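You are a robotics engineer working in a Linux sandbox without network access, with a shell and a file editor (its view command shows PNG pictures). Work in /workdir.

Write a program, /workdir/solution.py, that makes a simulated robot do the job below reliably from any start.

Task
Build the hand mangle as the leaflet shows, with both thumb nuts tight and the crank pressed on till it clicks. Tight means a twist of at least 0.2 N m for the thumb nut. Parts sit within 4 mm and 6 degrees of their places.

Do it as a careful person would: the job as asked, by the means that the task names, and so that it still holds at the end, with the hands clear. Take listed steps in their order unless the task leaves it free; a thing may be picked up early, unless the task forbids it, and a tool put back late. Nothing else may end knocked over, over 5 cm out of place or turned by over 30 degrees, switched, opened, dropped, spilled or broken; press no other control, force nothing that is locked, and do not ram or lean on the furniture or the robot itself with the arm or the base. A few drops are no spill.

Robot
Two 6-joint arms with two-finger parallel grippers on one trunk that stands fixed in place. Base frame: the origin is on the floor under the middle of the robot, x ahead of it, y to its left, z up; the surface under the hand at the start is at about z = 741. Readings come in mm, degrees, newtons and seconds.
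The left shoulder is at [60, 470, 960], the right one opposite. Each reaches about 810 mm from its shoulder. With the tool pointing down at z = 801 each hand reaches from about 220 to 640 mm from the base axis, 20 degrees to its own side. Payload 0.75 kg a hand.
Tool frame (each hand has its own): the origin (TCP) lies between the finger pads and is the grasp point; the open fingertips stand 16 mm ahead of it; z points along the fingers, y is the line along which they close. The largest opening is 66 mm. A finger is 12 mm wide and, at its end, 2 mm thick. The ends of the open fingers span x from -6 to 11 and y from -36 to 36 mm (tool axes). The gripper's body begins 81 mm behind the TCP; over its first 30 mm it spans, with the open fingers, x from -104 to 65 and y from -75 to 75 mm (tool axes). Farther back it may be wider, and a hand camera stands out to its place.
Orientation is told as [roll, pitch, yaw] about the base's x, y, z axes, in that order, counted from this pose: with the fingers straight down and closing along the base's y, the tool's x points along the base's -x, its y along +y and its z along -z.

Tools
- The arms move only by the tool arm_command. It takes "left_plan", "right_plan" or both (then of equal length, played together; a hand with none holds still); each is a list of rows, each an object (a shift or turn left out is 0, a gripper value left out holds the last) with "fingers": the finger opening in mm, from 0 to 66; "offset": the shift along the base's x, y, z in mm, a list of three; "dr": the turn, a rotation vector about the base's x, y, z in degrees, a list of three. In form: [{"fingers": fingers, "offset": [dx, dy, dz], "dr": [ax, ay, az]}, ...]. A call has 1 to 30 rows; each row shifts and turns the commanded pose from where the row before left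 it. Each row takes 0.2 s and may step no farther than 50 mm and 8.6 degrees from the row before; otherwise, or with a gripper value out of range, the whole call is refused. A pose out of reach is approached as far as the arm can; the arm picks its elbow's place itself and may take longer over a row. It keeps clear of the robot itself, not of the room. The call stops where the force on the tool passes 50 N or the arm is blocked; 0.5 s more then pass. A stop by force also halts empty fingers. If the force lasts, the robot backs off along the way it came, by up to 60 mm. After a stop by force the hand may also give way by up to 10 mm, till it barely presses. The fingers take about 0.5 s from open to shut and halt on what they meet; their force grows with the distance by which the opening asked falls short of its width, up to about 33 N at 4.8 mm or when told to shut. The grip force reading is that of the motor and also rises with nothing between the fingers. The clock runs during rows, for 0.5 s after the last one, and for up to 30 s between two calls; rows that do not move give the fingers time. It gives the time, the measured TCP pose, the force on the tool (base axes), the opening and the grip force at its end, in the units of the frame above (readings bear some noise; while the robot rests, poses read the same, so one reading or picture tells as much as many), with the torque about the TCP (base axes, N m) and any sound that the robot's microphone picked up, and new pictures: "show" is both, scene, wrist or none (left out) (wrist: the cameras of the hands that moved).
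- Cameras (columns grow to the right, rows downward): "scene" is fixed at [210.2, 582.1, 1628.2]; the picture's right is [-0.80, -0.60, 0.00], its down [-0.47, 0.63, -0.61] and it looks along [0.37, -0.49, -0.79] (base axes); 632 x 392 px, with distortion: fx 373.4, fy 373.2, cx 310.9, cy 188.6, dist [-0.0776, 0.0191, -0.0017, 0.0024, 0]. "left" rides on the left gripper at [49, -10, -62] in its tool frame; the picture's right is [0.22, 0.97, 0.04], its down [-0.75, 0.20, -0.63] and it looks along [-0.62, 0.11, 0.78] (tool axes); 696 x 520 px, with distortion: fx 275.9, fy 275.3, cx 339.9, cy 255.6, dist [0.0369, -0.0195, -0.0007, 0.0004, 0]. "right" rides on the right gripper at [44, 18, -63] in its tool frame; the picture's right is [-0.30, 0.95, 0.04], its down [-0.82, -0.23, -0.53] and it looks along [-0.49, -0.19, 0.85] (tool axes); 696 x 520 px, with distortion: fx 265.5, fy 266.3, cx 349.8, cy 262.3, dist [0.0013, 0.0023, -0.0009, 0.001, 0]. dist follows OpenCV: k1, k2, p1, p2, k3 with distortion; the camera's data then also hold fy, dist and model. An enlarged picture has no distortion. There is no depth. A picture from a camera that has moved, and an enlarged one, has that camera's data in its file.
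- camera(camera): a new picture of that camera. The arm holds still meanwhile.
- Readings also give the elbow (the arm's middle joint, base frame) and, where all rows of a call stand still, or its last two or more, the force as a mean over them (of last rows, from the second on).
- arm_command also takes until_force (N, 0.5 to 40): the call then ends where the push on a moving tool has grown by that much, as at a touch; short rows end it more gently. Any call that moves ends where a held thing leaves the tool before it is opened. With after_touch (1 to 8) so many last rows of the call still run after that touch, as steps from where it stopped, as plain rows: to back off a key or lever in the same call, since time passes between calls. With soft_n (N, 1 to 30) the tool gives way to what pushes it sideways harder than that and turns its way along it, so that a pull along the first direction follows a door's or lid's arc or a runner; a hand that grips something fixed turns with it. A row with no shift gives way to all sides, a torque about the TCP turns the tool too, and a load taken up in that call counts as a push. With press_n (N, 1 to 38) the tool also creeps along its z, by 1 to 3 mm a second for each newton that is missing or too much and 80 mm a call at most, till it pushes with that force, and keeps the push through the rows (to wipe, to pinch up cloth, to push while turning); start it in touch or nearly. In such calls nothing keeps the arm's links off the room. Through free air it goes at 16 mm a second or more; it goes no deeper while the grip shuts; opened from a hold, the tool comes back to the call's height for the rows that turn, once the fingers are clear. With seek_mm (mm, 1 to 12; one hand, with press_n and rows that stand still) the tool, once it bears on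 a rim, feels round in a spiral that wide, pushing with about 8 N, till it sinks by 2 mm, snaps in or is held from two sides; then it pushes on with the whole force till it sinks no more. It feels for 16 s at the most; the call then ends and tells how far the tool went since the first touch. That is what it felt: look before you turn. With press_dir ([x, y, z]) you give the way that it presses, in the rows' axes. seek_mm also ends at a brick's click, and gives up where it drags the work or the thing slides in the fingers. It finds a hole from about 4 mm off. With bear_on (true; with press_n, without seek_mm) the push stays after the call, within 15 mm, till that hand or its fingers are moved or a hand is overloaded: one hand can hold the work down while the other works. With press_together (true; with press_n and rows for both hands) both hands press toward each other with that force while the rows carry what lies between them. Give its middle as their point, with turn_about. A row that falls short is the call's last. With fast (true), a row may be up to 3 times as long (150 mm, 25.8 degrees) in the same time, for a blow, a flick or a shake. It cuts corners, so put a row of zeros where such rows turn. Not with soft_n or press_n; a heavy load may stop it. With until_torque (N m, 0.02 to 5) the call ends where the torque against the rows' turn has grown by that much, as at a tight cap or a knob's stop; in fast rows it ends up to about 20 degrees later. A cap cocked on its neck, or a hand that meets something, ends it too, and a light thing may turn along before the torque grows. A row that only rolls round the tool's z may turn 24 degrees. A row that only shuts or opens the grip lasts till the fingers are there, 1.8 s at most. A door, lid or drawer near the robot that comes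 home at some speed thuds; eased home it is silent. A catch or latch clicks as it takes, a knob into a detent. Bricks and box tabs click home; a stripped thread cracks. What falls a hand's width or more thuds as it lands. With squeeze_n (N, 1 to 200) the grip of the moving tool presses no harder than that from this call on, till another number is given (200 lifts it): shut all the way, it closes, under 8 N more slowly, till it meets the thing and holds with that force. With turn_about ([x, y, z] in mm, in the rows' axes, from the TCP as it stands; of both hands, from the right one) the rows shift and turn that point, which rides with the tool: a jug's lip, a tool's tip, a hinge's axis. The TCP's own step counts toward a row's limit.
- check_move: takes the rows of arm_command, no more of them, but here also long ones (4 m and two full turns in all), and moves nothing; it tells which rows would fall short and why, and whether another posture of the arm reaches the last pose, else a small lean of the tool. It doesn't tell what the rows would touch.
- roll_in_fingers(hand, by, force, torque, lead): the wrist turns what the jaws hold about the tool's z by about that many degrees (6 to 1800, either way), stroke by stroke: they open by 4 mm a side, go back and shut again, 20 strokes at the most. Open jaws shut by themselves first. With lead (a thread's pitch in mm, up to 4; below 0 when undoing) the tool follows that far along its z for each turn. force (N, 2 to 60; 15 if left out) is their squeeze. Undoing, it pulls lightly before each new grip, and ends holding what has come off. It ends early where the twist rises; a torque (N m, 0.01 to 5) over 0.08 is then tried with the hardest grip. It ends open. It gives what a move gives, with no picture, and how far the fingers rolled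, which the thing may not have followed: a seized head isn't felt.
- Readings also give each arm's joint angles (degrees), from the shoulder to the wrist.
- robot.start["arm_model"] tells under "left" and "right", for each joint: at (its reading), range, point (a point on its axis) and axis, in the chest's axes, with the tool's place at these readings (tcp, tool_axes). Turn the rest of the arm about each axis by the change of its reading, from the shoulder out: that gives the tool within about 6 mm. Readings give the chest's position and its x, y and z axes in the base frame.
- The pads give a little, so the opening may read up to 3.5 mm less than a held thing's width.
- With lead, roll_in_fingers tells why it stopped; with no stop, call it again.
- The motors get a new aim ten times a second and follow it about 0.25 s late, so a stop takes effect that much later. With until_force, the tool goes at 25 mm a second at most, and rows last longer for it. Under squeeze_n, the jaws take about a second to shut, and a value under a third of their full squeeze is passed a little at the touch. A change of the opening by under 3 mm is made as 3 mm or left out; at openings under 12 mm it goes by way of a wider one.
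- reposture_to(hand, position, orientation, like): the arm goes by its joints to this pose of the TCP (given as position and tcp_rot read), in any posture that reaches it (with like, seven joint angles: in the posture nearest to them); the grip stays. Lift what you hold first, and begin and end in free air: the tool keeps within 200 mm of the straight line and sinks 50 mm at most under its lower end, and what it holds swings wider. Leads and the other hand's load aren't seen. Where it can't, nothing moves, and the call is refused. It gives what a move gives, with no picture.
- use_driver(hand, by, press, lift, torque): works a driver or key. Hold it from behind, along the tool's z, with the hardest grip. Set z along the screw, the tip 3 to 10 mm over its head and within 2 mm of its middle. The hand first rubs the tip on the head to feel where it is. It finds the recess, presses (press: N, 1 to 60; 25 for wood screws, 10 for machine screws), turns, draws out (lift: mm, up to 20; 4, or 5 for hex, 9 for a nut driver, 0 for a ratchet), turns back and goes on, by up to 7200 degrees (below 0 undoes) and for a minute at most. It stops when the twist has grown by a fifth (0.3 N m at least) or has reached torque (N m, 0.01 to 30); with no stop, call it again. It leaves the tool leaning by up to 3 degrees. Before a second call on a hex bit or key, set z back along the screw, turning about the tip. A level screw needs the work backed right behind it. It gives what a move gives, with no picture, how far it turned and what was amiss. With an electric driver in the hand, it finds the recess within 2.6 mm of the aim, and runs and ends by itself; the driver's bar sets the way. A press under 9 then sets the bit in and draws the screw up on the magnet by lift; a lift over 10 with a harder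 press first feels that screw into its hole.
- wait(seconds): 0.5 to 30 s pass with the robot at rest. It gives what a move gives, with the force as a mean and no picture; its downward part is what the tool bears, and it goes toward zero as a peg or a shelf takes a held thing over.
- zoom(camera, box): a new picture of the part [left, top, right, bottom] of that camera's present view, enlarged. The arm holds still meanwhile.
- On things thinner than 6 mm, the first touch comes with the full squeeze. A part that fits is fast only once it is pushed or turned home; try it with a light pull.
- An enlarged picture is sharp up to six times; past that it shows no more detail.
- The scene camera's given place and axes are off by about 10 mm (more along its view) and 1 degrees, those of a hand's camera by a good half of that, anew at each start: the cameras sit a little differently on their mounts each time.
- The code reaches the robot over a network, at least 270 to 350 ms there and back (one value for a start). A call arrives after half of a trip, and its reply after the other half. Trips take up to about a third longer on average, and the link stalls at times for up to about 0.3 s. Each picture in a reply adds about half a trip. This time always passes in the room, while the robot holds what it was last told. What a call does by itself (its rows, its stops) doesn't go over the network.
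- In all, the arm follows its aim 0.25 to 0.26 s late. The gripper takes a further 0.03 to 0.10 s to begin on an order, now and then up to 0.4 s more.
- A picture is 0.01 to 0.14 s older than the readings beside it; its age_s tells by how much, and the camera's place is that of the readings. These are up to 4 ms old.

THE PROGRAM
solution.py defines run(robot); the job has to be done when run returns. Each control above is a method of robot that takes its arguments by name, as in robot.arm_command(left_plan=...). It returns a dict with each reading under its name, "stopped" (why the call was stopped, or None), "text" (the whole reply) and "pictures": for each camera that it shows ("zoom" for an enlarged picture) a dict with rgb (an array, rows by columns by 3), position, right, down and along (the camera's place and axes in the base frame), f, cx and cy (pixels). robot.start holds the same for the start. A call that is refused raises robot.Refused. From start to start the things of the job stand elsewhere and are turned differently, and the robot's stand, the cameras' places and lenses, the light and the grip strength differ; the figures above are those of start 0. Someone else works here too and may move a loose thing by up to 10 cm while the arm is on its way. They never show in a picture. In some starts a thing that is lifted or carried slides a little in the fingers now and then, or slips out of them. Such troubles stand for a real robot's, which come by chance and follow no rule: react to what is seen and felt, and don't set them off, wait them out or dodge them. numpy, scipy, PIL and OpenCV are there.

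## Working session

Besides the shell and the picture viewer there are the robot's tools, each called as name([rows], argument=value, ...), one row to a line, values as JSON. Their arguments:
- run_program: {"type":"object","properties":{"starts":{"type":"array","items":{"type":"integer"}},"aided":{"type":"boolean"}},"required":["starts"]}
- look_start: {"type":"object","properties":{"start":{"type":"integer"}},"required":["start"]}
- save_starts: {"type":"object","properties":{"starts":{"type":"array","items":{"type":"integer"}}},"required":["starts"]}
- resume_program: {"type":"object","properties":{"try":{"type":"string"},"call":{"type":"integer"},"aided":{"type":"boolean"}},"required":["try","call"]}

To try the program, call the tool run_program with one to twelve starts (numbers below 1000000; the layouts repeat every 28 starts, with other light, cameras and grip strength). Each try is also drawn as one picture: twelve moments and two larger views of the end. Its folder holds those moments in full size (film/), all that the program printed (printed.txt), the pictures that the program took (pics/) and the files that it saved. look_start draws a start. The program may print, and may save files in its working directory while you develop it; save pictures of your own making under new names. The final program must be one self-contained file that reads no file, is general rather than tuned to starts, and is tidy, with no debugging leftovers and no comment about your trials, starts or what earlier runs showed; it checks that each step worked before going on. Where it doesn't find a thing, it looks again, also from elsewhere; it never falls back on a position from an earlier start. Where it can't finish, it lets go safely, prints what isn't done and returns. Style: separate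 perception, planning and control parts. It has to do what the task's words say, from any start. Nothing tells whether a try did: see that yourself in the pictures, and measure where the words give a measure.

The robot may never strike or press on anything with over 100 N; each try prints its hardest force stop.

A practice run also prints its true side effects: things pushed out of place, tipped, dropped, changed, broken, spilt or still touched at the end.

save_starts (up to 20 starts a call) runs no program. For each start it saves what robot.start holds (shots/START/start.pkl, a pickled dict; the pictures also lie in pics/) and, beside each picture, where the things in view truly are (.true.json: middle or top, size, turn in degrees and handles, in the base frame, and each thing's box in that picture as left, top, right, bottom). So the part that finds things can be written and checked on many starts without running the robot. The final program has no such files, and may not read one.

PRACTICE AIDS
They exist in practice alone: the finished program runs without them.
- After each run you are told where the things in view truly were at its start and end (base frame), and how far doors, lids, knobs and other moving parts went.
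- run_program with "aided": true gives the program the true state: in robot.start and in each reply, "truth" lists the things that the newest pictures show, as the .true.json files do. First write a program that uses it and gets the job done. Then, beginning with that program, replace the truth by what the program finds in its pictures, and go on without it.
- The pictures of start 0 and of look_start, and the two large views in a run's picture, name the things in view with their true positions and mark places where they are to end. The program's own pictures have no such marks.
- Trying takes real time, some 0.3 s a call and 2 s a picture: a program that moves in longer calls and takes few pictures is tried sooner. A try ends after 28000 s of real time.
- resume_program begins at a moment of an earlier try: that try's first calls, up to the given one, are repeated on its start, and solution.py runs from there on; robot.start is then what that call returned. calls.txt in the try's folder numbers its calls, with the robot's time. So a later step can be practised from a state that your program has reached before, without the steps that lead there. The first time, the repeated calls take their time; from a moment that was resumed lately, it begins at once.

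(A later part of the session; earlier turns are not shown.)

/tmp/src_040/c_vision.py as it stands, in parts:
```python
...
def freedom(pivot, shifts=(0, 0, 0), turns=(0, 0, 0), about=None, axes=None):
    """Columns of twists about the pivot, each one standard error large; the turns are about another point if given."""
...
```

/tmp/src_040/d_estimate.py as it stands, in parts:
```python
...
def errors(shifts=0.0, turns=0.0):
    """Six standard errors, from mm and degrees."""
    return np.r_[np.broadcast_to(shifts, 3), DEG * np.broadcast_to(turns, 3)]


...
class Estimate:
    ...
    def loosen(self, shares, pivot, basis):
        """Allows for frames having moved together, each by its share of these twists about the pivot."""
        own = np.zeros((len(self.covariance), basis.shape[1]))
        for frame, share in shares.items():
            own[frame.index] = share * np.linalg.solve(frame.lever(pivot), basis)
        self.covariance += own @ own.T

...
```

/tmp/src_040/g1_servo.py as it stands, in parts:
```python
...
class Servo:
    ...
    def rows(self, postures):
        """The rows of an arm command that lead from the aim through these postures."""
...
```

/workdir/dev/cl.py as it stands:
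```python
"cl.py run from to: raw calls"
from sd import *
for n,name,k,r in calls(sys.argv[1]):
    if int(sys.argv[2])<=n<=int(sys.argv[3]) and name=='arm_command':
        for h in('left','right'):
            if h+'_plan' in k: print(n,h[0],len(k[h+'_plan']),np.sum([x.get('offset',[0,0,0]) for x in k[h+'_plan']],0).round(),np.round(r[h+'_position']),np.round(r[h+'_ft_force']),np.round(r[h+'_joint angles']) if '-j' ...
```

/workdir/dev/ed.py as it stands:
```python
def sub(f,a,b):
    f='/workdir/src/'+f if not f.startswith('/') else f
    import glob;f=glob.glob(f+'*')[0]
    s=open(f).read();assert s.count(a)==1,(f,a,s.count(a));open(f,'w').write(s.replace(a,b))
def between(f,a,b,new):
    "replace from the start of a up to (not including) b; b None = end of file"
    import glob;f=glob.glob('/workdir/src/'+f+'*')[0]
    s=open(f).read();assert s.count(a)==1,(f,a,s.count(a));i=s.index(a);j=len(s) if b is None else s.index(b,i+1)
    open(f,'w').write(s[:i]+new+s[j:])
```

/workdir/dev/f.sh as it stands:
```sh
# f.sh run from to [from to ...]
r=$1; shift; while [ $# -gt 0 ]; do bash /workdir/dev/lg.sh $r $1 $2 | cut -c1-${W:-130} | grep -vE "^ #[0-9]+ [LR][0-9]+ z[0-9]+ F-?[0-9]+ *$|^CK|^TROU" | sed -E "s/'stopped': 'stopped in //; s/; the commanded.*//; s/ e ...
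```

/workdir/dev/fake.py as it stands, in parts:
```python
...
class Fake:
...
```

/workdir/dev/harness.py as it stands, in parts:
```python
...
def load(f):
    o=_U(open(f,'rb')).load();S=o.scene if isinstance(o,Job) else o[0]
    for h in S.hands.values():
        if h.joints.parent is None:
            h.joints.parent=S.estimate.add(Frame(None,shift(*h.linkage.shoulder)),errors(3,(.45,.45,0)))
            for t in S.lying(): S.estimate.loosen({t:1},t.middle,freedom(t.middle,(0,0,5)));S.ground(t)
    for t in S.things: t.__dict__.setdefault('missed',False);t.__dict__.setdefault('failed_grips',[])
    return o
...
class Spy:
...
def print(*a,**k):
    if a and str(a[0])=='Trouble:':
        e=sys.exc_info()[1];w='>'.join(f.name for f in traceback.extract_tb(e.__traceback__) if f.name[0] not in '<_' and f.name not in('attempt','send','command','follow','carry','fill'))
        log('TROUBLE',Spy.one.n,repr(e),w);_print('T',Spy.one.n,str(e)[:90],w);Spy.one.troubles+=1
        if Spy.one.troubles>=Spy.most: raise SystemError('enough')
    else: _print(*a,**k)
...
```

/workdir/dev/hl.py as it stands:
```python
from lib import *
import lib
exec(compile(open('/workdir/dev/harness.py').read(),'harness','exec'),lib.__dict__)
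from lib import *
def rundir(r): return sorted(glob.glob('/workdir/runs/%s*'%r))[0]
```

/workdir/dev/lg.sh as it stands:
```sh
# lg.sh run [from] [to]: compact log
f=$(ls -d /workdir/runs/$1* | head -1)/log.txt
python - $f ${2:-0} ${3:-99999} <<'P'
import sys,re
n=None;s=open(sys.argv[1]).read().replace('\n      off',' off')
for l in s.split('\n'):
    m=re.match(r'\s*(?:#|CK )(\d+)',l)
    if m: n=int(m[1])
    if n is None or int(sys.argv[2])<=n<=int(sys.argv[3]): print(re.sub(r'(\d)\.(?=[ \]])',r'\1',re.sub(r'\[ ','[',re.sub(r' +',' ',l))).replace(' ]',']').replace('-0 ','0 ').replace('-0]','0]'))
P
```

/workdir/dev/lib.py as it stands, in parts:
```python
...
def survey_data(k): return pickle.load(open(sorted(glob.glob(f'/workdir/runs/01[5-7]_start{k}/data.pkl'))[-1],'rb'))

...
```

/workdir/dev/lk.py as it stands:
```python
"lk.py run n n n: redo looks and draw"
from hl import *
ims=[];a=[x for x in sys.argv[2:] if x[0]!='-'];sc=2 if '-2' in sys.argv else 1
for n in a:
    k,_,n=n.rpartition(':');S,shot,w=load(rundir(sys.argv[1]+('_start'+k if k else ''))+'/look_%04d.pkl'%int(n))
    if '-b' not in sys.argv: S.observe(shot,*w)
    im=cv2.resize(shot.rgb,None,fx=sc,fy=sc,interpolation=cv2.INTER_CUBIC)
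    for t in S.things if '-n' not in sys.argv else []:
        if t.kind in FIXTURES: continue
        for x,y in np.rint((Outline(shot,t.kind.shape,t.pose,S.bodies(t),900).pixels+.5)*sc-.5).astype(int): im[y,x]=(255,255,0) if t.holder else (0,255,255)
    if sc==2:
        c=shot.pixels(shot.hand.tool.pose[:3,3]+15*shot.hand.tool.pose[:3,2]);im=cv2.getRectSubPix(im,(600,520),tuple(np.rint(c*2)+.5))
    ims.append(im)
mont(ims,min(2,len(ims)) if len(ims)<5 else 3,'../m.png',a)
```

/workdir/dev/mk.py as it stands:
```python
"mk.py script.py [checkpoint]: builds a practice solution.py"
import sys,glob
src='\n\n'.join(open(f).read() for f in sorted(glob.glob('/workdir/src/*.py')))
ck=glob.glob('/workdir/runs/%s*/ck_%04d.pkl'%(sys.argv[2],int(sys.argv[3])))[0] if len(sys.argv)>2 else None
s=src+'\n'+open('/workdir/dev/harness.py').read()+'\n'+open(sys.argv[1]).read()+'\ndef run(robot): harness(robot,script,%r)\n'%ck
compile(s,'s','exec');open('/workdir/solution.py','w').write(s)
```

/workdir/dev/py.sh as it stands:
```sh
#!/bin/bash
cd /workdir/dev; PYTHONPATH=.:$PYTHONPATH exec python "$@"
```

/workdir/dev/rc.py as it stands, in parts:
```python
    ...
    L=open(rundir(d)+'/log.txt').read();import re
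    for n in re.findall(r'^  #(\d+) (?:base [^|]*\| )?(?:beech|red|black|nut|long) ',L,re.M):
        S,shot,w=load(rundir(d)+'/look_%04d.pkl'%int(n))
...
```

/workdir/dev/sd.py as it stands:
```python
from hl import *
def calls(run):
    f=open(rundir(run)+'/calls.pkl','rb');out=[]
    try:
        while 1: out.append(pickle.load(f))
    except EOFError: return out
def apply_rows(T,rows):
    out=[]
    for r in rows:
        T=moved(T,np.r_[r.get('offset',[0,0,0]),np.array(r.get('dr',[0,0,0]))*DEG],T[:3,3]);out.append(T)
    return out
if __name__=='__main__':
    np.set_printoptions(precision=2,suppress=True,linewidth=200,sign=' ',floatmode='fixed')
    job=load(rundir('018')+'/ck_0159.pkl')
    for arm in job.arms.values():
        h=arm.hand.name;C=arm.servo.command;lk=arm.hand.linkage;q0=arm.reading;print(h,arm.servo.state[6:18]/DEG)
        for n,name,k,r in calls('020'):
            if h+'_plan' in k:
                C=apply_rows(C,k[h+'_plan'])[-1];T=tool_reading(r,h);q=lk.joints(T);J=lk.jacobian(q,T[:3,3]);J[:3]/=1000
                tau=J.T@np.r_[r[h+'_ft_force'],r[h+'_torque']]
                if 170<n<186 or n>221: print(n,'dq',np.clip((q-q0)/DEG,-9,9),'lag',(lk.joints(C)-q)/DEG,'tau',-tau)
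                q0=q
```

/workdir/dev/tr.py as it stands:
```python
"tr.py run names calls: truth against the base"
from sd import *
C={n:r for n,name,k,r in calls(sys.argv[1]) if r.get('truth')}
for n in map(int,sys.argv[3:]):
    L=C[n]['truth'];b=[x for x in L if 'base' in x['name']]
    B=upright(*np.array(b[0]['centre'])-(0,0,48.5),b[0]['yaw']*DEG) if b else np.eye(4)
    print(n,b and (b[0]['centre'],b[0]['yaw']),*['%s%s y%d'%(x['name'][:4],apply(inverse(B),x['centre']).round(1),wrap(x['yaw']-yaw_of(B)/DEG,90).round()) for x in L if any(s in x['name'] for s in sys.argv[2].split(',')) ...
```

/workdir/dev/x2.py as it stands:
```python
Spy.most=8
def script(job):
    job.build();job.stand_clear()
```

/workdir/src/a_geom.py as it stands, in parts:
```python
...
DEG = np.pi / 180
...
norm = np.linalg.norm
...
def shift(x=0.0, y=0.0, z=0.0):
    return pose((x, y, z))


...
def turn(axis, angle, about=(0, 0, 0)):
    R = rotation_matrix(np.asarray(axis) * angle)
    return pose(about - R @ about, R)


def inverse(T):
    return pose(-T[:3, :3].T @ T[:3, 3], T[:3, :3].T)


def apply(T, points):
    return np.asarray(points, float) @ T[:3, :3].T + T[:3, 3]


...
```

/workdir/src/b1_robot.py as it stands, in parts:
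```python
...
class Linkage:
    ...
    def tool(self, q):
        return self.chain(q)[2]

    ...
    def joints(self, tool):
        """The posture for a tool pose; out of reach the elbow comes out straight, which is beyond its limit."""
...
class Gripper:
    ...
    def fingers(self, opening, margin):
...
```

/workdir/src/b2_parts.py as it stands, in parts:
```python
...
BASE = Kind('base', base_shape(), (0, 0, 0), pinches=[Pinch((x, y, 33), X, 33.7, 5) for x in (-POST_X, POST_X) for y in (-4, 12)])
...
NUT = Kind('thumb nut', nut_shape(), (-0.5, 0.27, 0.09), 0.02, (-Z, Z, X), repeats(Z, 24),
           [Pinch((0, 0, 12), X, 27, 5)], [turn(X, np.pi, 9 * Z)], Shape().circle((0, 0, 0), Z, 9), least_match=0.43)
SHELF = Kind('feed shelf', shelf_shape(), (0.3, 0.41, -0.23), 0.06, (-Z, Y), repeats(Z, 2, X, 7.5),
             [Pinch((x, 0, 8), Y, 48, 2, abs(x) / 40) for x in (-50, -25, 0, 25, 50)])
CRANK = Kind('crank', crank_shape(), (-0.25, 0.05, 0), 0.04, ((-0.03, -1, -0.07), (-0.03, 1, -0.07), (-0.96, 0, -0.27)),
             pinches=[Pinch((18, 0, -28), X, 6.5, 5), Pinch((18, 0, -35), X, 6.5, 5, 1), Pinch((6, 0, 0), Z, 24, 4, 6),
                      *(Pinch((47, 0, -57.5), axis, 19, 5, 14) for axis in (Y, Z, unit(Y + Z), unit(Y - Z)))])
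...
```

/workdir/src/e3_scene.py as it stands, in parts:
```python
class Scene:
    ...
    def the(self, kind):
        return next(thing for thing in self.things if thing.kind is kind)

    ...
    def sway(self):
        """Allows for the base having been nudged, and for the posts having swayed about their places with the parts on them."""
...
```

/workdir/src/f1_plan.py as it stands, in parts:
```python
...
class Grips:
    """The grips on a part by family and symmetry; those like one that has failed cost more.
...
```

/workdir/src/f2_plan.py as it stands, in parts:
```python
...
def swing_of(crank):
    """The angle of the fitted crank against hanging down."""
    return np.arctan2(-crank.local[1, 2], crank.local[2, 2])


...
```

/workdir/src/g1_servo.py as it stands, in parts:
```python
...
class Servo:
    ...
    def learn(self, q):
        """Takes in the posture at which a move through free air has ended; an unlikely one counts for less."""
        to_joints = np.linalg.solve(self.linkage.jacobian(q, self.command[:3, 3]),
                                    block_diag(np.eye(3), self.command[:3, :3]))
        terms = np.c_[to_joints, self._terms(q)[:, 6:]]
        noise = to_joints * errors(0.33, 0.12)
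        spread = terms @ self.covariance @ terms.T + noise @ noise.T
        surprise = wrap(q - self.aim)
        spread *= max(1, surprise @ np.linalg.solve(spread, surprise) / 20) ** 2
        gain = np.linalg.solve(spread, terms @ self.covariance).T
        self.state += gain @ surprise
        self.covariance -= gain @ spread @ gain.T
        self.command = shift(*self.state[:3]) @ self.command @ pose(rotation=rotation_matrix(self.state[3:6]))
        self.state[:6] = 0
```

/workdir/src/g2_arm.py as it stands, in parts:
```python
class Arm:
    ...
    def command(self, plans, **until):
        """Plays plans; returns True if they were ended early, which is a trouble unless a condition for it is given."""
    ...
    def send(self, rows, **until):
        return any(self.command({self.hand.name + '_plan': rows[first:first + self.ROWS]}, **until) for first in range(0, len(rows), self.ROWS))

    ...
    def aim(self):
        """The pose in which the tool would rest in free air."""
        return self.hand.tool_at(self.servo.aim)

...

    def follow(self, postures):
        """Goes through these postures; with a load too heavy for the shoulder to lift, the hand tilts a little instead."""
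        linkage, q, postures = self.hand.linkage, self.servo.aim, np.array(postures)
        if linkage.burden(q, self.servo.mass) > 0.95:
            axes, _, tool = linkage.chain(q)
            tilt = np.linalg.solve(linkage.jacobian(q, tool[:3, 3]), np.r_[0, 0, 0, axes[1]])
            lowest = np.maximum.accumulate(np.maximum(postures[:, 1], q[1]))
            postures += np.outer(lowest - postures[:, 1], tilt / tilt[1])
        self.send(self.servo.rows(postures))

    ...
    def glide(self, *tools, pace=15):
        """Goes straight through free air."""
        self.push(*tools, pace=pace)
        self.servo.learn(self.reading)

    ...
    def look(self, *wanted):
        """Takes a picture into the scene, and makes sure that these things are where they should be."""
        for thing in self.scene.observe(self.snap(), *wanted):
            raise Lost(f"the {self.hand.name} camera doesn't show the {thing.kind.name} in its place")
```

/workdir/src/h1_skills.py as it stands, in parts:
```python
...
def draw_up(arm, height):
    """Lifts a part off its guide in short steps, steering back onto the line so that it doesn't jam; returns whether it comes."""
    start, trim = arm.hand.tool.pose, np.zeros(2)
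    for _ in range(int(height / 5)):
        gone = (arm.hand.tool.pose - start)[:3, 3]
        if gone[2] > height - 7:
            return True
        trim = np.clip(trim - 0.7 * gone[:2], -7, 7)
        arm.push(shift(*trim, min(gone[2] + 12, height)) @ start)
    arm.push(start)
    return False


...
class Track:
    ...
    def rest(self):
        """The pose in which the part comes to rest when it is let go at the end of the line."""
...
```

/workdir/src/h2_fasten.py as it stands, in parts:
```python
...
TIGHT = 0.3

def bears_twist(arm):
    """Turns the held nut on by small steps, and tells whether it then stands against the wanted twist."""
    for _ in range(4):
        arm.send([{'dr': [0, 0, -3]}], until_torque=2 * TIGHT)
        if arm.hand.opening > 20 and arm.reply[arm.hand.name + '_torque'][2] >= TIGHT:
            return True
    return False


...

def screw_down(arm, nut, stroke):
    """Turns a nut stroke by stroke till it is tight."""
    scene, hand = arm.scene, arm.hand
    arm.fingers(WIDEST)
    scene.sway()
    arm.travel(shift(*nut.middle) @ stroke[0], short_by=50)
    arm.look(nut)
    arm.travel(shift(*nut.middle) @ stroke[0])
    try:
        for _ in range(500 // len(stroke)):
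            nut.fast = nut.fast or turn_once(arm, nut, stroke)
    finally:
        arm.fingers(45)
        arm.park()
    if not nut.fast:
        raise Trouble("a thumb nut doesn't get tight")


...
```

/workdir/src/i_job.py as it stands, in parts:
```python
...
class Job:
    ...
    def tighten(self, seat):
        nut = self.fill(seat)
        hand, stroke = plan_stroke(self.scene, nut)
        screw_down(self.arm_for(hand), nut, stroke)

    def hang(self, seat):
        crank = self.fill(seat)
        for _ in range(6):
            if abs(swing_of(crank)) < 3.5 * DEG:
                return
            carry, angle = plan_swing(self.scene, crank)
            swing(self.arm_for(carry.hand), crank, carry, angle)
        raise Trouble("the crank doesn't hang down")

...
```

```bash
cd /workdir/dev; cat > /tmp/e1.py <<'EOF'
from ed import *
between('h2','def bears_twist','def screw_down','''def bears_twist(arm, nut):
    """Turns the held nut on by small steps, and tells whether it then stands against the wanted twist."""
    for _ in range(4):
        if arm.hand.opening < 20:
            break
        arm.send(arm.servo.rows(arm.about_tool([turn(-arm.aim[2, :3], 3 * DEG, apply(inverse(arm.aim), nut.middle))])), until_torque=2 * TIGHT)
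        if arm.hand.opening > 20 and arm.reply[arm.hand.name + '_torque'][2] >= TIGHT:
            return True
    return False


def turn_once(arm, nut, stroke):
    """Gives a nut one stroke; returns True if it has got tight, and else goes back for the next."""
    scene, hand = arm.scene, arm.hand
    scene.sway()
    scene.estimate.loosen({nut: 1}, nut.middle, freedom(nut.middle, (0, 0, 2)))
    arm.look(nut, scene.the(BASE))
    start = shift(*nut.middle) @ stroke[0]
    if norm((hand.tool.pose - start)[:3, 3]) > 3:
        arm.glide(shift(z=18) @ start)
        arm.glide(start, pace=7)
    postures = arm.about_tool(inverse(stroke[0]) @ shift(z=-0.7) @ stroke)
    arm.fingers(0)
    if abs(hand.opening - NUT.pinches[0].width) < 3 and arm.send(arm.servo.rows(postures[1:]), until_torque=TIGHT) and bears_twist(arm, nut):
        return True
    arm.fingers(45)
    arm.follow(postures[norm(postures - arm.reading, axis=1).argmin()::-1])
    return False


''')
sub('g2','''    def follow(self, postures):''','''    def about_tool(self, moves):
        """The postures for poses given against the aim; a mere roll leaves all joints but the last at rest."""
        linkage, offsets = self.hand.linkage, self.hand.joints.offsets
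        return linkage.joints(linkage.tool(self.servo.aim + offsets) @ moves) - offsets

    def follow(self, postures):''')
sub('g1','''        spread *= max(1, surprise @ np.linalg.solve(spread, surprise) / 20) ** 2
''','''        oddness = max(1, surprise @ np.linalg.solve(spread, surprise) / 20)
        spread *= oddness ** 2
''')
sub('g1','''        self.state[:6] = 0
''','''        self.state[:6] = 0
        if oddness > 2:
            self.covariance[:6, :6] += np.diag(errors(3, 1) ** 2)
''')
sub('g1',"an unlikely one counts for less.","an odd one counts for less, but casts doubt on the command.")
EOF
./py.sh /tmp/e1.py; grep -n "def turn" -A6 ../src/a_geom.py; grep -n "^CK" ../runs/051_start10/log.txt | tail -9;  W=150 bash f.sh 051_start10 1000 1100 | grep -E "SWING|crank" | sed -E 's/ \| (short|bar|red|black|washer|spring|long|post|beech) .*//; s/base [^|]*\| //' | paste - - - - | cut -c1-200
```

```text
61:def turn(axis, angle, about=(0, 0, 0)):
62-    R = rotation_matrix(np.asarray(axis) * angle)
63-    return pose(about - R @ about, R)
64-
65-
66-def inverse(T):
67-    return pose(-T[:3, :3].T @ T[:3, 3], T[:3, :3].T)
1127:CK 740 tighten
1212:CK 813 tighten
1304:CK 891 survey
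1325:CK 927 tighten
1339:CK 939 crank
1424:CK 993 hang
1525:CK 1062 hang
1558:CK 1084 shelf
1599:CK 1111 end
 #1000 crank 77/329 	 #1007 crank 67>68/299 d1.8,4.8 	SWING right (47, 0, -57.5) 5 by -5	 #1009 crank 69/259 d0.7,1.7 
 #1011 crank 69/283 d1.3,0.2 	 #1018 crank 52>70/262 d3.2,8.1 	SWING right (47, 0, -57.5) 8 by -8	 #1020 crank 61>63/253 
 #1022 crank 69>70/287 	 #1029 crank 51>71/262 d3.0,8.0 	SWING right (47, 0, -57.5) 8 by -8	 #1031 crank 62>64/254 d0.3,0.7 
 #1033 crank 71/286 	 #1040 crank 51>70/265 d3.2,6.8 	SWING right (47, 0, -57.5) 8 by -8	 #1042 crank 61>66/252 
 #1044 crank 73/289 	 #1051 crank 51>71/270 d3.0,7.2 	SWING right (47, 0, -57.5) 8 by -8	 #1053 crank 60>65/252 
 #1055 crank 71/285 	 #1062 crank 50>72/269 d3.2,7.5 	SWING right (47, 0, -57.5) 8 by -8	 #1064 crank 60>65/250 d0.4,0.7 
 #1066 crank 70/284 	 #1073 crank 51>71/265 d3.0,7.1 	SWING right (47, 0, -57.5) 8 by -8	 #1075 crank 61>65/253 
 #1077 crank 71/287 	 #1084 crank 71/265 d0.9,1.6 		
```

```bash
cd /workdir/dev; python tr.py 051_start10 crank,long 1007 1011 1018 1022 1029 1062 1084 1110 2>&1 | cut -c1-150; W=150 bash f.sh 051_start10 1019 1029 | sed -E 's/ \| (short|bar|red|black|washer|spring|long|post|beech) .*//; s/base [^|]*\| //'; python cl.py 051_start10 1023 1028; python gap.py 051_start10 1022:1023 2>&1 | cut -c1-200 | tail -3
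```

```text
1007 ([420.0, 6.0, 790.0], -90.0) long[13.   5.  77.5] y0
1011 ([420.0, 6.0, 790.0], -90.0) long[13.   5.  77.5] y0
1018 ([420.0, 6.0, 790.0], -90.0) long[13.   5.  77.5] y0
1022 ([420.0, 6.0, 790.0], -90.0) long[13.   5.  77.5] y0
1029 ([420.0, 6.0, 790.0], -90.0) long[13.   4.  77.5] y-1
1062 ([420.0, 6.0, 790.0], -90.0) long[13.   4.  77.5] y-1
1084 ([420.0, 6.0, 790.0], -90.0) long[12.   4.  77.5] y-1
1110 ([420.0, 6.0, 790.0], -90.0) long[13.   4.  77.5] y-1
 #1020 crank 61>63/253 
 #1021 R4 z799 F3 off -0.0,-0.4,0.1
 #1022 crank 69>70/287 
 #1023 R5 z771 F4 off -0.1,-0.4,-0.2
 #1024 R1 z771 F3 w17.2 
 #1025 R12 z771 F2 off 0.2,0.5,-0.2
 #1027 R1 z771 F-5 w33.4 
 #1028 R6 z829 F-4 off -1.4,0.8,0.1
 #1029 crank 51>71/262 d3.0,8.0 
SWING right (47, 0, -57.5) 8 by -8

1023 r 5 [  5.   8. -29.] [ 429. -194.  771.] [-5. -3.  4.]  
1024 r 1 [0 0 0] [ 430. -194.  771.] [-6. -5.  3.]  
1025 r 12 [-7. -3.  0.] [ 423. -194.  771.] [-4. -3.  2.]  
1026 r 1 [0. 1. 9.] [ 423. -194.  771.] [ 7.  4. -4.]  
1027 r 1 [0 0 0] [ 423. -194.  771.] [ 7.  3. -5.]  
1028 r 6 [ -3. -19.  57.] [ 421. -210.  829.] [ 7.  3. -4.]  
1022:1023 F [-4.9 -2.6  3.9] Ftool [-1.4 -4.2 -5.1] nearest point of force line [-10.6 -18.5  18.2] up [0.25, 0.15, -0.96]
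   [('6.0', 'crank3', [6.0, -19.0, 12.0, 2.0]), ('6.1', 'board0', [-2.0, -18.0, 15.0, 1.0]), ('7.0', 'crank2', [-3.0, 20.0, 8.0, 2.0]), ('10.7', 'crank0', [58.0, 12.0, -73.0, 17.0])]
   tips in part [[51.4, -0.0, -63.9], [40.3, 0.0, -60.9]] z [-0.26, 0.01, -0.97]
```

```bash
cd /workdir/dev; python cl.py 051_start12 158 190 | cut -c1-100;  W=130 bash f.sh 051_start12 171 180
```

```text
158 r 5 [ 27.   1. -14.] [ 618. -223.  881.] [-6. -4.  2.]  
159 r 1 [0 0 0] [ 619. -224.  881.] [-7. -6.  4.]  
160 r 3 [ 3.  1. 33.] [ 618. -225.  883.] [  2.   1. -12.]  
161 r 1 [1. 0. 2.] [ 619. -226.  885.] [  1.   0. -11.]  
162 r 1 [-1.  2.  2.] [ 620. -226.  887.] [  2.  -1. -11.]  
163 r 1 [-1.  1.  2.] [ 620. -226.  889.] [  2.  -1. -11.]  
164 r 1 [-1.  1.  2.] [ 619. -225.  892.] [  3.   1. -12.]  
165 r 1 [-0.  0.  2.] [ 619. -224.  894.] [  2.   0. -12.]  
166 r 1 [-0.  0.  2.] [ 619. -224.  898.] [  4.   1. -12.]  
167 r 1 [-0. -0.  4.] [ 619. -224.  901.] [  4.   1. -12.]  
168 r 1 [ 1. -3.  3.] [ 619. -224.  906.] [  5.   4. -11.]  
169 r 5 [ -3.  -5. -57.] [ 620. -224.  885.] [-4. -2.  5.]  
170 r 1 [0 0 0] [ 620. -224.  885.] [ 1.  2. -0.]  
171 r 6 [-52.   4.  44.] [ 569. -222.  912.] [ 7.  4. -4.]  
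172 r 1 [0 0 0] [ 569. -223.  912.] [-1. -2.  1.]  
173 r 1 [-14.  -5.   5.] [ 555. -226.  922.] [ 6.  5. -3.]  
175 r 1 [ -2.   0. -16.] [ 552. -226.  919.] [ 2. -0.  2.]  
176 r 1 [0 0 0] [ 552. -226.  918.] [ 0. -1.  2.]  
177 r 1 [ 4. -5. 14.] [ 555. -231.  919.] [ 6.  6. -3.]  
179 r 4 [ 42.   7. -30.] [ 594. -222.  895.] [-5. -4.  2.]  
181 r 5 [ 26.  -0. -13.] [ 621. -226.  884.] [-6. -4.  1.]  
182 r 1 [0 0 0] [ 621. -226.  884.] [-7. -4.  2.]  
183 r 3 [ 2. -1. 35.] [ 622. -226.  896.] [ 1.  1. -7.]  
184 r 2 [-1. -1. 12.] [ 621. -226.  908.] [ 0.  1. -6.]  
185 r 2 [-1. -0. 12.] [ 622. -227.  921.] [ 1.  2. -6.]  
186 r 2 [-2.  1. 12.] [ 620. -228.  932.] [ 2.  0. -6.]  
188 r 30 [-98. 246.  33.] [525.  19. 982.] [-11. -10.  -3.]  
190 r 10 [-114.   39.  -25.] [412.  60. 943.] [10.  9. -4.]  
 #171 R6 z912 F-4 off 0.7,-1.6,-1.8
PICK post right pinch (0, 0, 130) skew [-20 0] lean 59/60 from [624.8 -212 750] to [445.2 132.4 756.5] seat t362
 #172 R1 z912 F1 w40.3 
 #174 base 56/90 | post 74>77/232 d2.4,16.4 | post 88/320 d1.0,0.2
 #175 R1 z919 F2 off -1.4,-0.6,0.2
PICK post right pinch (0, 0, 130) skew [0 0] lean 59/60 from [627.1 -211 750.5] to [445.2 132.4 756.5] seat t368
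 #176 R1 z918 F2 w28.1 
 #178 post 85/269 d0.8,4.0 | post 89/332
 #179 R4 z895 F2 off -1.2,2.7,-2.2
 #180 post 85/315 d0.4,0.7 | post 85/343
```

```bash
cd /workdir/dev; cat > /tmp/e1.py <<'EOF'
from ed import *
sub('h1','''    """Lifts a part off its guide in short steps, steering back onto the line so that it doesn't jam; returns whether it comes."""
''','''    """Lifts a part off its guide in short steps, steering back onto the line so that it doesn't jam; returns whether it comes.

    A part that has been tried before may come more slowly.
    """
''')
sub('h1',"for _ in range(int(height / 5)):","for _ in range(int(height / 5) * min(1 + len(arm.hand.held.failed_grips), 3)):")
sub('h1',"min(gone[2] + 12, height))","min(gone[2] + 12, height + 4))")
sub('i_',"""        for _ in range(6):
            if abs(swing_of(crank)) < 3.5 * DEG:""","""        for near_enough in (3.5, 3.5, 3.5, 5, 10, 10, 10):
            if abs(swing_of(crank)) < near_enough * DEG:""")
EOF
./py.sh /tmp/e1.py; (timeout 500 python fake.py 2>&1 | tail -5 | cut -c1-200); cat fake.py | head -40
```

```text
"offline smoke test with an ideal robot and blank pictures"
from hl import *
import st
class Fake:
    Refused=ValueError
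    def __init__(s,start):
        s.start=start;s.T={h:tool_reading(start,h) for h in('left','right')};s.w={h:66 for h in s.T};s.t=0;s.M={h:inverse(s.T[h])@camera_reading(start['pictures'][h]) for h in s.T}
    def cur(s,h):
        a=[a for a in s.job.arms.values() if a.hand.name==h][0];return a.hand.linkage.tool(a.servo.aim)
    def arm_command(s,**k):
        r=dict(stopped='torque' if 'until_torque' in k else None,text='',heard='snap');s.t+=1+.2*max(len(v) for a,v in k.items() if 'plan' in a);r['time_s']=s.t
        for h in s.T:
            for row in k.get(h+'_plan',[]):
                if 'fingers' in row: s.w[h]=row['fingers'] or s.width
            T=s.cur(h);r.update({h+'_position':T[:3,3],h+'_tcp_rot':Rotation.from_matrix(T[:3,:3]@DOWNWARD).as_euler('xyz',degrees=True),h+'_gripper_width':s.w[h],h+'_ft_force':[0,0,0],h+'_torque':[0,0,1]})
        return r
    def camera(s,camera):
        C=s.cur(camera)@s.M[camera];return dict(pictures={camera:dict(s.start['pictures'][camera],position=C[:3,3],right=C[:3,0],down=C[:3,1],along=C[:3,2])})
def fake_job(k):
    os.makedirs('/tmp/fake',exist_ok=True);S=st.undump(f'/workdir/dev/scene_{k}.pkl');os.chdir('/tmp/fake')
    for t in S.things: t.holder=None;t.fast=False;t.lift=30 if t.kind is POST else 15
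    F=Fake(survey_data(k)['start']);job=Job(Spy(F));job.scene=S;job.arms={};job.arms.update({h:Arm(Spy.one,S,h,job.arms.values()) for h in S.hands.values()});F.job=job;job.lost=False
    for a in job.arms.values(): a.reading=a.hand.posture(a.home);a.hand.follow(a.reading);a.servo.restart(a.reading);a.hand.pinch=None
    return job
Scene.observe=lambda *a:[]
@patch(None,'grip')
def _(old,arm,t,c): Spy.one.robot.width=c.pinch.width;old(arm,t,c)
@patch(None,'screw_down')
def _(old,*a): Spy.one.robot.width=27;old(*a)
@patch(Job,'attempt')
def _(old,job,action,*a,**k):
    try: action(*a)
    except Trouble as e:
        th=dict(job.pairs()).get(a[0]) if a else None
        print('  ',e,[f.name for f in traceback.extract_tb(e.__traceback__) if f.name[0] not in '<_'],*((th.pose[:3,3].round(),'held' if th.holder else '') if th else ()))
        if th:
            save(job,'/tmp/fake/fail_%s_%s.pkl'%(job.k,short(th)))
            if th.holder: th.holder.held=None;th.holder=None
            th.parent=job.scene.the(BASE);th.local=a[0].place;th.seat=a[0]
    return True
```

```bash
cd /workdir/dev; cat > /tmp/x.py <<'EOF'
from fake import *
job=load('/workdir/runs/051_start12/ck_0754.pkl')
os.makedirs('/tmp/fake',exist_ok=True);os.chdir('/tmp/fake')
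F=Fake(survey_data(0)['start']);sp=Spy(F);F.job=job
for a in job.arms.values(): a.robot=sp;a.pair=job.arms.values();F.M[a.hand.name]=a.hand.mount
n=[0];old=F.arm_command
def ac(**k):
    r=old(**k)
    if 'until_torque' in k:
        n[0]+=1
        if n[0]<3: r['stopped']=None
    rows=[v for a,v in k.items() if 'plan' in a][0]
    print(len(rows),np.abs([x.get('offset',[0,0,0]) for x in rows]).sum(0).round(1),np.sum([x.get('dr',[0,0,0]) for x in rows],0).round(1),end=' | ')
    return r
F.arm_command=ac
job.tighten(job.steps[10][0]);n[0]=0;print();job.tighten(job.steps[10][1])
t=job.scene.the(CRANK);g=Grips(job.scene,t);t.failed_grips.append(g.poses[10,0]);print((Grips(job.scene,t).own!=g.own).sum())
t=job.scene.the(SHELF);g=Grips(job.scene,t);t.failed_grips.append(g.poses[10,1]);print((Grips(job.scene,t).own!=g.own).sum(),g.own.shape)
EOF
./py.sh /tmp/x.py 2>&1 | tail | cut -c1-1200
```

```text
12 [210.5 372.7  99.7] [-15.4 -13.9  79.8] | 9 [180.1 312.5 101.6] [-2.1  2.3 56.6] | 5 [ 12.9  59.5 128.4] [0.5 1.1 7.8] | 1 [0 0 0] [0 0 0] | 27 [0.3 0.4 1. ] [  -0.7   -6.6 -216.3] | 1 [0 0 0] [0 0 0] | 28 [0.3 0.4 0.3] [  0.7   6.6 216.3] | 1 [0 0 0] [0 0 0] | 27 [0.3 0.4 1. ] [  -0.7   -6.6 -216.3] | 1 [0 0 0] [0 0 0] | 28 [0.3 0.4 0.3] [  0.7   6.6 216.3] | 1 [0 0 0] [0 0 0] | 27 [0.3 0.4 1. ] [  -0.7   -6.6 -216.3] | 1 [0.1 0.  0.1] [-0.  -0.1 -3. ] | 1 [0 0 0] [0 0 0] | 23 [179.7 370.5 155.7] [ -2.3   3.8 155.2] | 
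21 [218.  391.2 111.6] [ -5.2 -13.4 151.9] | 2 [ 5.2  4.5 76.6] [-5.2  6.   0. ] | 1 [0 0 0] [0 0 0] | 28 [ 1.3  1.2 12.9] [   1.7    4.2 -224.3] | 1 [0 0 0] [0 0 0] | 29 [0.4 0.4 0.6] [ -0.9  -5.3 224.3] | 1 [0 0 0] [0 0 0] | 28 [0.4 0.4 1.2] [   0.9    5.3 -224.3] | 1 [0 0 0] [0 0 0] | 29 [0.4 0.4 0.6] [ -0.9  -5.3 224.3] | 1 [0 0 0] [0 0 0] | 28 [0.4 0.4 1.2] [   0.9    5.3 -224.3] | 1 [0. 0. 0.] [ 0.   0.1 -3. ] | 1 [0 0 0] [0 0 0] | 14 [233.1 393.5 144.3] [ 0.2 -1.4 75.2] | 16
0 (2, 240)
```

```bash
cd /workdir/dev; sed -i 's/Spy.most=8/Spy.most=10/' x2.py; python mk.py x2.py; df -h /workdir | tail -1; du -sh ../runs
```

```text
/dev/vda        252G  6.5G   75G   8% /
4.9G	../runs
```

run_program(starts=[14,15,16,17], aided=true)

```text
start 14: the program ran to its end; ended at 1335 s after 628 calls; force stops 0; side effects: none; picture: runs/052_start14/film.png
truly, at the start (base frame, mm): mangle base middle [566.0, 18.0, 798.0], turned -107.0 degrees; drip pan middle [679.0, 225.0, 766.0], turned 172.0 degrees; feed shelf middle [439.0, 192.0, 760.0], turned 118.0 degrees; top bar middle [598.0, 301.0, 763.0], turned 170.0 degrees; long axle roller middle [649.0, 453.0, 778.0], turned 75.0 degrees; short axle roller middle [627.0, 381.0, 778.0], turned 75.0 degrees; square post middle [578.0, -189.0, 853.0], turned 91.0 degrees; beech bearing middle [447.0, -485.0, 766.0], turned 113.0 degrees; red bearing middle [500.0, -271.0, 778.0], turned 105.0 degrees; black bearing middle [295.0, -471.0, 761.0], turned 84.0 degrees; pressure spring middle [419.0, -298.0, 770.0], turned -167.0 degrees; thick washer middle [374.0, -282.0, 766.0], turned -85.0 degrees; square post middle [588.0, -262.0, 853.0], turned -4.0 degrees; beech bearing middle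 [210.0, -395.0, 766.0], turned -15.0 degrees; red bearing middle [343.0, -124.0, 778.0], turned 158.0 degrees; black bearing middle [451.0, -233.0, 767.0], turned -87.0 degrees
truly, at the end (base frame, mm): mangle base middle [461.0, 54.0, 798.0], turned -106.0 degrees; drip pan middle [465.0, 54.0, 772.0], turned -105.0 degrees; feed shelf middle [604.0, 562.0, 757.0], turned 166.0 degrees; top bar middle [598.0, 301.0, 763.0], turned 170.0 degrees; long axle roller middle [649.0, 453.0, 778.0], turned 75.0 degrees; short axle roller middle [627.0, 381.0, 778.0], turned 75.0 degrees; square post middle [524.0, 158.0, 859.0], turned -106.0 degrees; beech bearing middle [447.0, -485.0, 766.0], turned 113.0 degrees; red bearing middle [500.0, -271.0, 778.0], turned 105.0 degrees; black bearing middle [295.0, -471.0, 761.0], turned 84.0 degrees; pressure spring middle [419.0, -298.0, 770.0], turned -167.0 degrees; thick washer middle [374.0, -282.0, 766.0], turned -85.0 degrees; square post middle [461.0, -67.0, 859.0], turned 74.0 degrees; beech bearing middle [204.0, -394.0, 766.0], turned -11.0 degrees; red bearing middle [343.0, -124.0, 778.0], turned 158.0 degrees; black bearing middle [451.0, -233.0, 767.0], turned -87.0 degrees
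T 85 stopped in row 12 (left hand): the held thing left the tool; the commanded pose is now the make_room>slide_base>push_together
T 143 stopped in row 5 (left hand): the held thing left the tool; the commanded pose is now the  make_room>slide_base>push_together
T 320 the fingers close to 35 mm on the beech bearing pick>grip
T 372 the fingers close to 35 mm on the beech bearing pick>grip
T 423 the fingers close to 35 mm on the beech bearing pick>grip
T 474 the fingers close to 35 mm on the beech bearing pick>grip
T 525 the fingers close to 34 mm on the beech bearing pick>grip
T 576 the fingers close to 35 mm on the beech bearing pick>grip
T 627 the fingers close to 35 mm on the beech bearing pick>grip
["a beech bearing isn't in its place", "a beech bearing isn't in its place", "a long axle roller isn't in its place"]
calls 628 time 1334.9 cpu 203 MB 345

start 15: the program ran to its end; ended at 2253 s after 1132 calls; force stops 4, the hardest at 50 N; side effects: none; picture: runs/052_start15/film.png
truly, at the start (base frame, mm): mangle base middle [514.0, -31.0, 796.0], turned -68.0 degrees; drip pan middle [541.0, 203.0, 764.0], turned -164.0 degrees; feed shelf middle [379.0, 163.0, 761.0], turned -161.0 degrees; top bar middle [425.0, 242.0, 761.0], turned -161.0 degrees; long axle roller middle [399.0, 387.0, 776.0], turned 106.0 degrees; short axle roller middle [418.0, 314.0, 776.0], turned 106.0 degrees; square post middle [617.0, -197.0, 851.0], turned -161.0 degrees; beech bearing middle [292.0, 38.0, 764.0], turned 125.0 degrees; red bearing middle [527.0, -312.0, 776.0], turned -106.0 degrees; black bearing middle [380.0, -483.0, 765.0], turned -85.0 degrees; pressure spring middle [491.0, -397.0, 768.0], turned 167.0 degrees; thick washer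 middle [444.0, -402.0, 764.0], turned -77.0 degrees; square post middle [626.0, -287.0, 851.0], turned -157.0 degrees; beech bearing middle [757.0, -288.0, 764.0], turned 151.0 degrees; red bearing middle [483.0, -591.0, 770.0], turned -69.0 degrees; black bearing middle [609.0, -518.0, 759.0], turned -15.0 degrees
truly, at the end (base frame, mm): mangle base middle [406.0, -40.0, 796.0], turned -71.0 degrees; drip pan middle [413.0, -39.0, 770.0], turned 109.0 degrees; feed shelf middle [359.0, -55.0, 839.0], turned -71.0 degrees; top bar middle [437.0, -29.0, 928.0], turned 110.0 degrees; long axle roller middle [416.0, -51.0, 826.0], turned 20.0 degrees; short axle roller middle [411.0, -38.0, 870.0], turned -160.0 degrees; square post middle [398.0, 82.0, 858.0], turned -161.0 degrees; beech bearing middle [385.0, 78.0, 809.0], turned -72.0 degrees; red bearing middle [385.0, 77.0, 848.0], turned -73.0 degrees; black bearing middle [385.0, 77.0, 882.0], turned -73.0 degrees; pressure spring middle [398.0, 83.0, 907.0], turned 40.0 degrees; square post middle [476.0, -139.0, 858.0], turned -161.0 degrees; beech bearing middle [463.0, -144.0, 809.0], turned -70.0 degrees; red bearing middle [463.0, -143.0, 848.0], turned -71.0 degrees; black bearing middle [463.0, -143.0, 882.0], turned -72.0 degrees; pressure spring middle [476.0, -139.0, 907.0], turned 33.0 degrees
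T 303 stopped in row 5 (left hand): the held thing left the tool; the commanded pose is now the  put>bring_over>travel
T 364 stopped in row 6 (left hand): the force on the tool passed its limit at 50 N (the readings put>bring_over>travel
T 365 stopped in row 4 (left hand): the force on the tool passed its limit at 50 N (the readings free_hands>lay_aside>travel
T 367 stopped in row 3 (left hand): the force on the tool passed its limit at 50 N (the readings survey>tour>arm_for>park>travel
T 368 stopped in row 4 (left hand): the force on the tool passed its limit at 50 N (the readings free_hands>lay_aside>travel
T 468 stopped in row 4 (right hand): the held thing left the tool; the commanded pose is now the put>bring_over>travel
[]
calls 1132 time 2253.1 cpu 272 MB 362

start 16: the program ran to its end; ended at 595 s after 275 calls; force stops 0; side effects: mangle drip is still touched; picture: runs/052_start16/film.png
truly, at the start (base frame, mm): mangle base middle [544.0, -99.0, 793.0], turned -110.0 degrees; drip pan middle [596.0, 104.0, 760.0], turned -29.0 degrees; feed shelf middle [418.0, 111.0, 756.0], turned -114.0 degrees; top bar middle [552.0, 197.0, 757.0], turned 151.0 degrees; long axle roller middle [597.0, 336.0, 772.0], turned 68.0 degrees; short axle roller middle [567.0, 267.0, 772.0], turned 68.0 degrees; square post middle [580.0, -340.0, 848.0], turned 78.0 degrees; beech bearing middle [261.0, -273.0, 761.0], turned 174.0 degrees; red bearing middle [401.0, -323.0, 773.0], turned 31.0 degrees; black bearing middle [376.0, -177.0, 756.0], turned 13.0 degrees; pressure spring middle [398.0, -415.0, 764.0], turned -130.0 degrees; thick washer middle [353.0, -424.0, 760.0], turned -92.0 degrees; square post middle [569.0, -379.0, 848.0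], turned 165.0 degrees; beech bearing middle [480.0, -364.0, 767.0], turned 165.0 degrees; red bearing middle [413.0, -97.0, 767.0], turned 17.0 degrees; black bearing middle [330.0, -41.0, 756.0], turned -83.0 degrees
truly, at the end (base frame, mm): mangle base middle [409.0, -38.0, 793.0], turned -108.0 degrees; drip pan middle [282.0, 566.0, 1087.0], turned 89.0 degrees; feed shelf middle [371.0, -607.0, 752.0], turned -1.0 degrees; top bar middle [552.0, 197.0, 757.0], turned 151.0 degrees; long axle roller middle [597.0, 336.0, 772.0], turned 68.0 degrees; short axle roller middle [567.0, 267.0, 772.0], turned 68.0 degrees; square post middle [580.0, -340.0, 848.0], turned 78.0 degrees; beech bearing middle [261.0, -273.0, 761.0], turned 174.0 degrees; red bearing middle [401.0, -323.0, 773.0], turned 31.0 degrees; black bearing middle [251.0, -580.0, 756.0], turned 0.0 degrees; pressure spring middle [398.0, -415.0, 764.0], turned -130.0 degrees; thick washer middle [353.0, -424.0, 760.0], turned -92.0 degrees; square post middle [569.0, -379.0, 848.0], turned 165.0 degrees; beech bearing middle [480.0, -364.0, 767.0], turned 165.0 degrees; red bearing middle [560.0, 440.0, 767.0], turned 58.0 degrees; black bearing middle [673.0, 411.0, 756.0], turned -120.0 degrees
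T 117 stopped in row 23 (left hand): the held thing left the tool; the commanded pose is now the make_room>slide_base>push_together
T 232 the drip pan doesn't go into its place put
T 233 no hand gets a useful hold of the drip pan 
T 233 there is no room to put the drip pan down free_hands>lay_aside>plan_aside
T 255 no hand gets a useful hold of the drip pan 
T 255 there is no room to put the drip pan down free_hands>lay_aside>plan_aside
T 275 no hand gets a useful hold of the drip pan 
T 275 there is no room to put the drip pan down free_hands>lay_aside>plan_aside
T 275 there is no room to put the drip pan down stand_clear>free_hands>lay_aside>plan_aside
["a drip pan isn't in its place", "a square post isn't in its place", "a square post isn't in its place"]
calls 275 time 594.9 cpu 102 MB 324

start 17: the program ran to its end; ended at 1843 s after 977 calls; force stops 0; side effects: none; picture: runs/052_start17/film.png
truly, at the start (base frame, mm): mangle base middle [506.0, -17.0, 797.0], turned -82.0 degrees; drip pan middle [484.0, 220.0, 765.0], turned -159.0 degrees; feed shelf middle [337.0, 50.0, 756.0], turned -72.0 degrees; top bar middle [398.0, 250.0, 762.0], turned 20.0 degrees; long axle roller middle [360.0, 406.0, 777.0], turned 105.0 degrees; short axle roller middle [378.0, 333.0, 777.0], turned 106.0 degrees; square post middle [609.0, -203.0, 852.0], turned -82.0 degrees; beech bearing middle [365.0, -164.0, 765.0], turned -103.0 degrees; red bearing middle [526.0, -305.0, 777.0], turned -37.0 degrees; black bearing middle [729.0, -339.0, 760.0], turned -129.0 degrees; pressure spring middle [470.0, -355.0, 769.0], turned 24.0 degrees; thick washer middle [432.0, -369.0, 765.0], turned 81.0 degrees; square post middle [621.0, -267.0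, 852.0], turned -81.0 degrees; beech bearing middle [471.0, -247.0, 771.0], turned -96.0 degrees; red bearing middle [400.0, -533.0, 771.0], turned -119.0 degrees; black bearing middle [589.0, -509.0, 760.0], turned 57.0 degrees
truly, at the end (base frame, mm): mangle base middle [411.0, -8.0, 797.0], turned -74.0 degrees; drip pan middle [417.0, -8.0, 771.0], turned 106.0 degrees; feed shelf middle [363.0, -22.0, 840.0], turned -74.0 degrees; top bar middle [443.0, 1.0, 929.0], turned -74.0 degrees; long axle roller middle [420.0, -21.0, 826.0], turned 16.0 degrees; short axle roller middle [416.0, -7.0, 871.0], turned 16.0 degrees; beech bearing middle [460.0, -116.0, 810.0], turned -75.0 degrees; red bearing middle [397.0, 111.0, 849.0], turned -76.0 degrees; black bearing middle [461.0, -116.0, 883.0], turned -75.0 degrees; pressure spring middle [474.0, -112.0, 908.0], turned -44.0 degrees; square post middle [474.0, -112.0, 859.0], turned -75.0 degrees; beech bearing middle [397.0, 111.0, 810.0], turned -76.0 degrees; red bearing middle [461.0, -116.0, 849.0], turned -75.0 degrees; black bearing middle [397.0, 111.0, 883.0], turned -76.0 degrees; thick washer middle [474.0, -113.0, 938.0], turned 71.0 degrees; thumb nut middle [474.0, -112.0, 949.0], turned -32.0 degrees
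T 332 the right camera doesn't show the red bearing in its place pick>reach_for>close_in>look
["a square post isn't in its place"]
calls 977 time 1843.3 cpu 227 MB 401
```

```bash
cd /workdir/dev; W=170 bash f.sh 052_start14 72 86 308 321; grep -E "^PICK beech" ../runs/052_start14/log.txt | cut -c1-150;  python lk.py 052 14:316 14:369 >/dev/null
```

```text
 #73 base 80/567
 #74 L4 z813 F2 off -1.9,0.1,0.0
 #75 base 73>71/571 | pan 78/249 d2.1,0.5
 #76 L5 z787 F3 off 0.6,0.6,-0.1
 #77 L1 z787 F2 w33.9 
 #78 R1 z1102 F-4 w47.3 
 #80 base 72>71/588 d1.4,0.3
 #81 R4 z820 F1 off 2.1,-0.9,-1.5
 #82 base 83/591
 #83 R4 z792 F2 off -0.7,1.8,-1.2
 #84 R1 z791 F4 w33.9 
 #85 L18 z792 F2 {row 12 (left hand): the held thing left the tool
 #85 R18 z793 F-5 {row 12 (left hand): the held thing left the tool
 #86 L1 z792 F2 w13.9 

 #309 R1 z901 F-2 w19.1 
 #310 R6 z956 F-4 off -1.2,1.6,-2.9
 #311 base 83/542 | post 82/183
 seated [-0.8 0 0.1 0.1 0.2 0.2]
PICK beech right pinch (0, -14, 23) skew [0 -22] lean 23/22 from [217.3 -382.5 748.2] to [370 84 748.9] table t656
 #312 R1 z958 F-3 w48.1 
 #314 beech 79/288 d1.2,0.8 | spring 64/133
 #315 R4 z808 F4 off -2.4,-1.8,0.3
 #316 beech 76>77/381 d0.9,0.5 | black 80/290 d0.5,0.7 | spring 58/176 d0.4,0.9
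 #317 R4 z782 F2 off 0.3,0.4,-1.1
 #318 R1 z782 F11 w35.1 
 #319 R1 z781 F4 w48.1 
 #320 R6 z833 F-5 off -1.8,-1.0,-0.4

PICK beech right pinch (0, -14, 23) skew [  0. -22.] lean 23/22 from [ 217.3 -382.5  748.2] to [370.   84.  748.9] table t656
PICK beech right pinch (0, -14, 23) skew [  0. -22.] lean 22/22 from [ 217.  -381.7  747.9] to [370.   84.  748.8] table t768
PICK beech right pinch (0, -14, 23) skew [  0. -22.] lean 22/22 from [ 214.8 -381.2  748.2] to [370.   84.  748.7] table t873
PICK beech right pinch (0, -14, 23) skew [  0. -22.] lean 22/22 from [ 215.3 -381.5  748.1] to [370.   84.  748.7] table t981
PICK beech right pinch (0, -14, 23) skew [  0. -22.] lean 22/22 from [ 214.6 -381.2  748.2] to [370.   84.  748.7] table t1089
PICK beech right pinch (0, 7, 23) skew [  0. -22.] lean 37/37 from [ 212.1 -380.6  748.3] to [330.  -14.  985.7] table t1198
PICK beech right pinch (0, 7, 23) skew [  0. -22.] lean 15/15 from [ 212.3 -380.8  748.3] to [370.   84.  748.7] table t1308Traceback (most recent call last):
  File "/workdir/dev/lk.py", line 5, in <module>
    k,_,n=n.rpartition(':');S,shot,w=load(rundir(sys.argv[1]+('_start'+k if k else ''))+'/look_%04d.pkl'%int(n))
                                     ~~~~^^^^^^^^^^^^^^^^^^^^^^^^^^^^^^^^^^^^^^^^^^^^^^^^^^^^^^^^^^^^^^^^^^^^^^^
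  File "harness", line 18, in load
    o=Outline(pic,sh,T,screens,900)
     ^^^^^^^^^^^^
FileNotFoundError: [Errno 2] No such file or directory: '/workdir/runs/052_start14/look_0369.pkl'
```

```bash
cd /workdir/dev; python cl.py 052_start14 76 86 -t| cut -c1-120 | head -12; W=170 bash f.sh 052_start14 128 144 186 210 | cut -c1-100 | paste - - ; python lk.py 052 14:75 14:314 >/dev/null
```

```text
76 l 5 [ 16.  -4. -25.] [590. 134. 787.] [-8.  5.  3.]  
77 l 1 [0 0 0] [591. 134. 787.] [-6.  4.  2.]  
78 r 1 [0 0 0] [ 275. -501. 1102.] [-1.  0. -4.]  
79 r 22 [ 234.  419. -232.] [506. -89. 869.] [-9. -8.  0.]  
81 r 4 [ 13.  -0. -48.] [520. -90. 820.] [-10.  -8.   1.]  
83 r 4 [  7.  -1. -27.] [524. -88. 792.] [-9. -8.  2.]  
84 r 1 [0 0 0] [524. -90. 791.] [-17. -15.   4.]  
85 l 18 [-109.   40.    6.] [534. 161. 792.] [-8.  6.  2.]  time_s: 190.5
left_position: [534.1, 160.7, 791.8]
left_tcp_rot: [-5.1, 29.7, 156.6]
left_ft_force: [-7.5, 6.0, 1.9]
left_torque: [-0.12, -0.13, -0.12]
 #128 L1 z1099 F-2 w47.8 	 #130 base 67/618
 #131 L3 z813 F1 off -0.6,-0.5,0.1	 #132 base 69/547 | pan 84/206 d2.4,0.1
 #133 L5 z789 F2 off -0.7,0.6,1.9	 #134 L1 z789 F4 w33.9 
 #135 R1 z1098 F4 w47.8 	 #137 base 77/599 d1.4,0.3
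 #138 R3 z825 F3 off -1.0,-1.3,1.7	 #139 base 80/608
 #140 R5 z794 F1 off 0.9,2.1,0.7	 #141 R1 z794 F10 w33.9 
 #143 L9 z788 F0 {row 5 (left hand): the held thing left the tool	 #143 R9 z793 F3 {row 5 (left hand): the held thing left the tool
 #144 L1 z788 F0 w13.9 	
 #186 L1 z1102 F-4 w47.6 	 #188 base 65/558
 #189 L4 z816 F3 off -1.1,0.5,0.1	 #190 base 71>72/587
 #191 L5 z788 F2 off 0.2,0.7,-0.4	 #192 L1 z788 F3 w33.9 
 #193 R1 z1100 F2 w47.8 	 #195 base 76/596
 #196 R3 z824 F0 off 0.2,1.5,0.3	 #197 base 76/628
 #198 R5 z793 F3 off -0.7,-0.2,-0.8	 #199 R1 z792 F6 w33.9 
 #204 L1 z787 F3 w47.3 	 #205 L6 z842 F-4 off 2.5,1.4,-1.1
 #206 base 71/630 d10.7,2.2	 #207 R1 z792 F-5 w47.8 
 #208 R6 z851 F-5 off -0.9,-0.4,-0.4	 #209 base 79>78/611 | red 92/78 | nut 74/84 d0.8,0.3
SLID [467.1 52.6 -105.9]	PICK pan left pinch (74.3, 0, 15) skew [0 0] lean 15/15 from [689.2 221.6 751.3] to [472.4 51.1 760.
	
```

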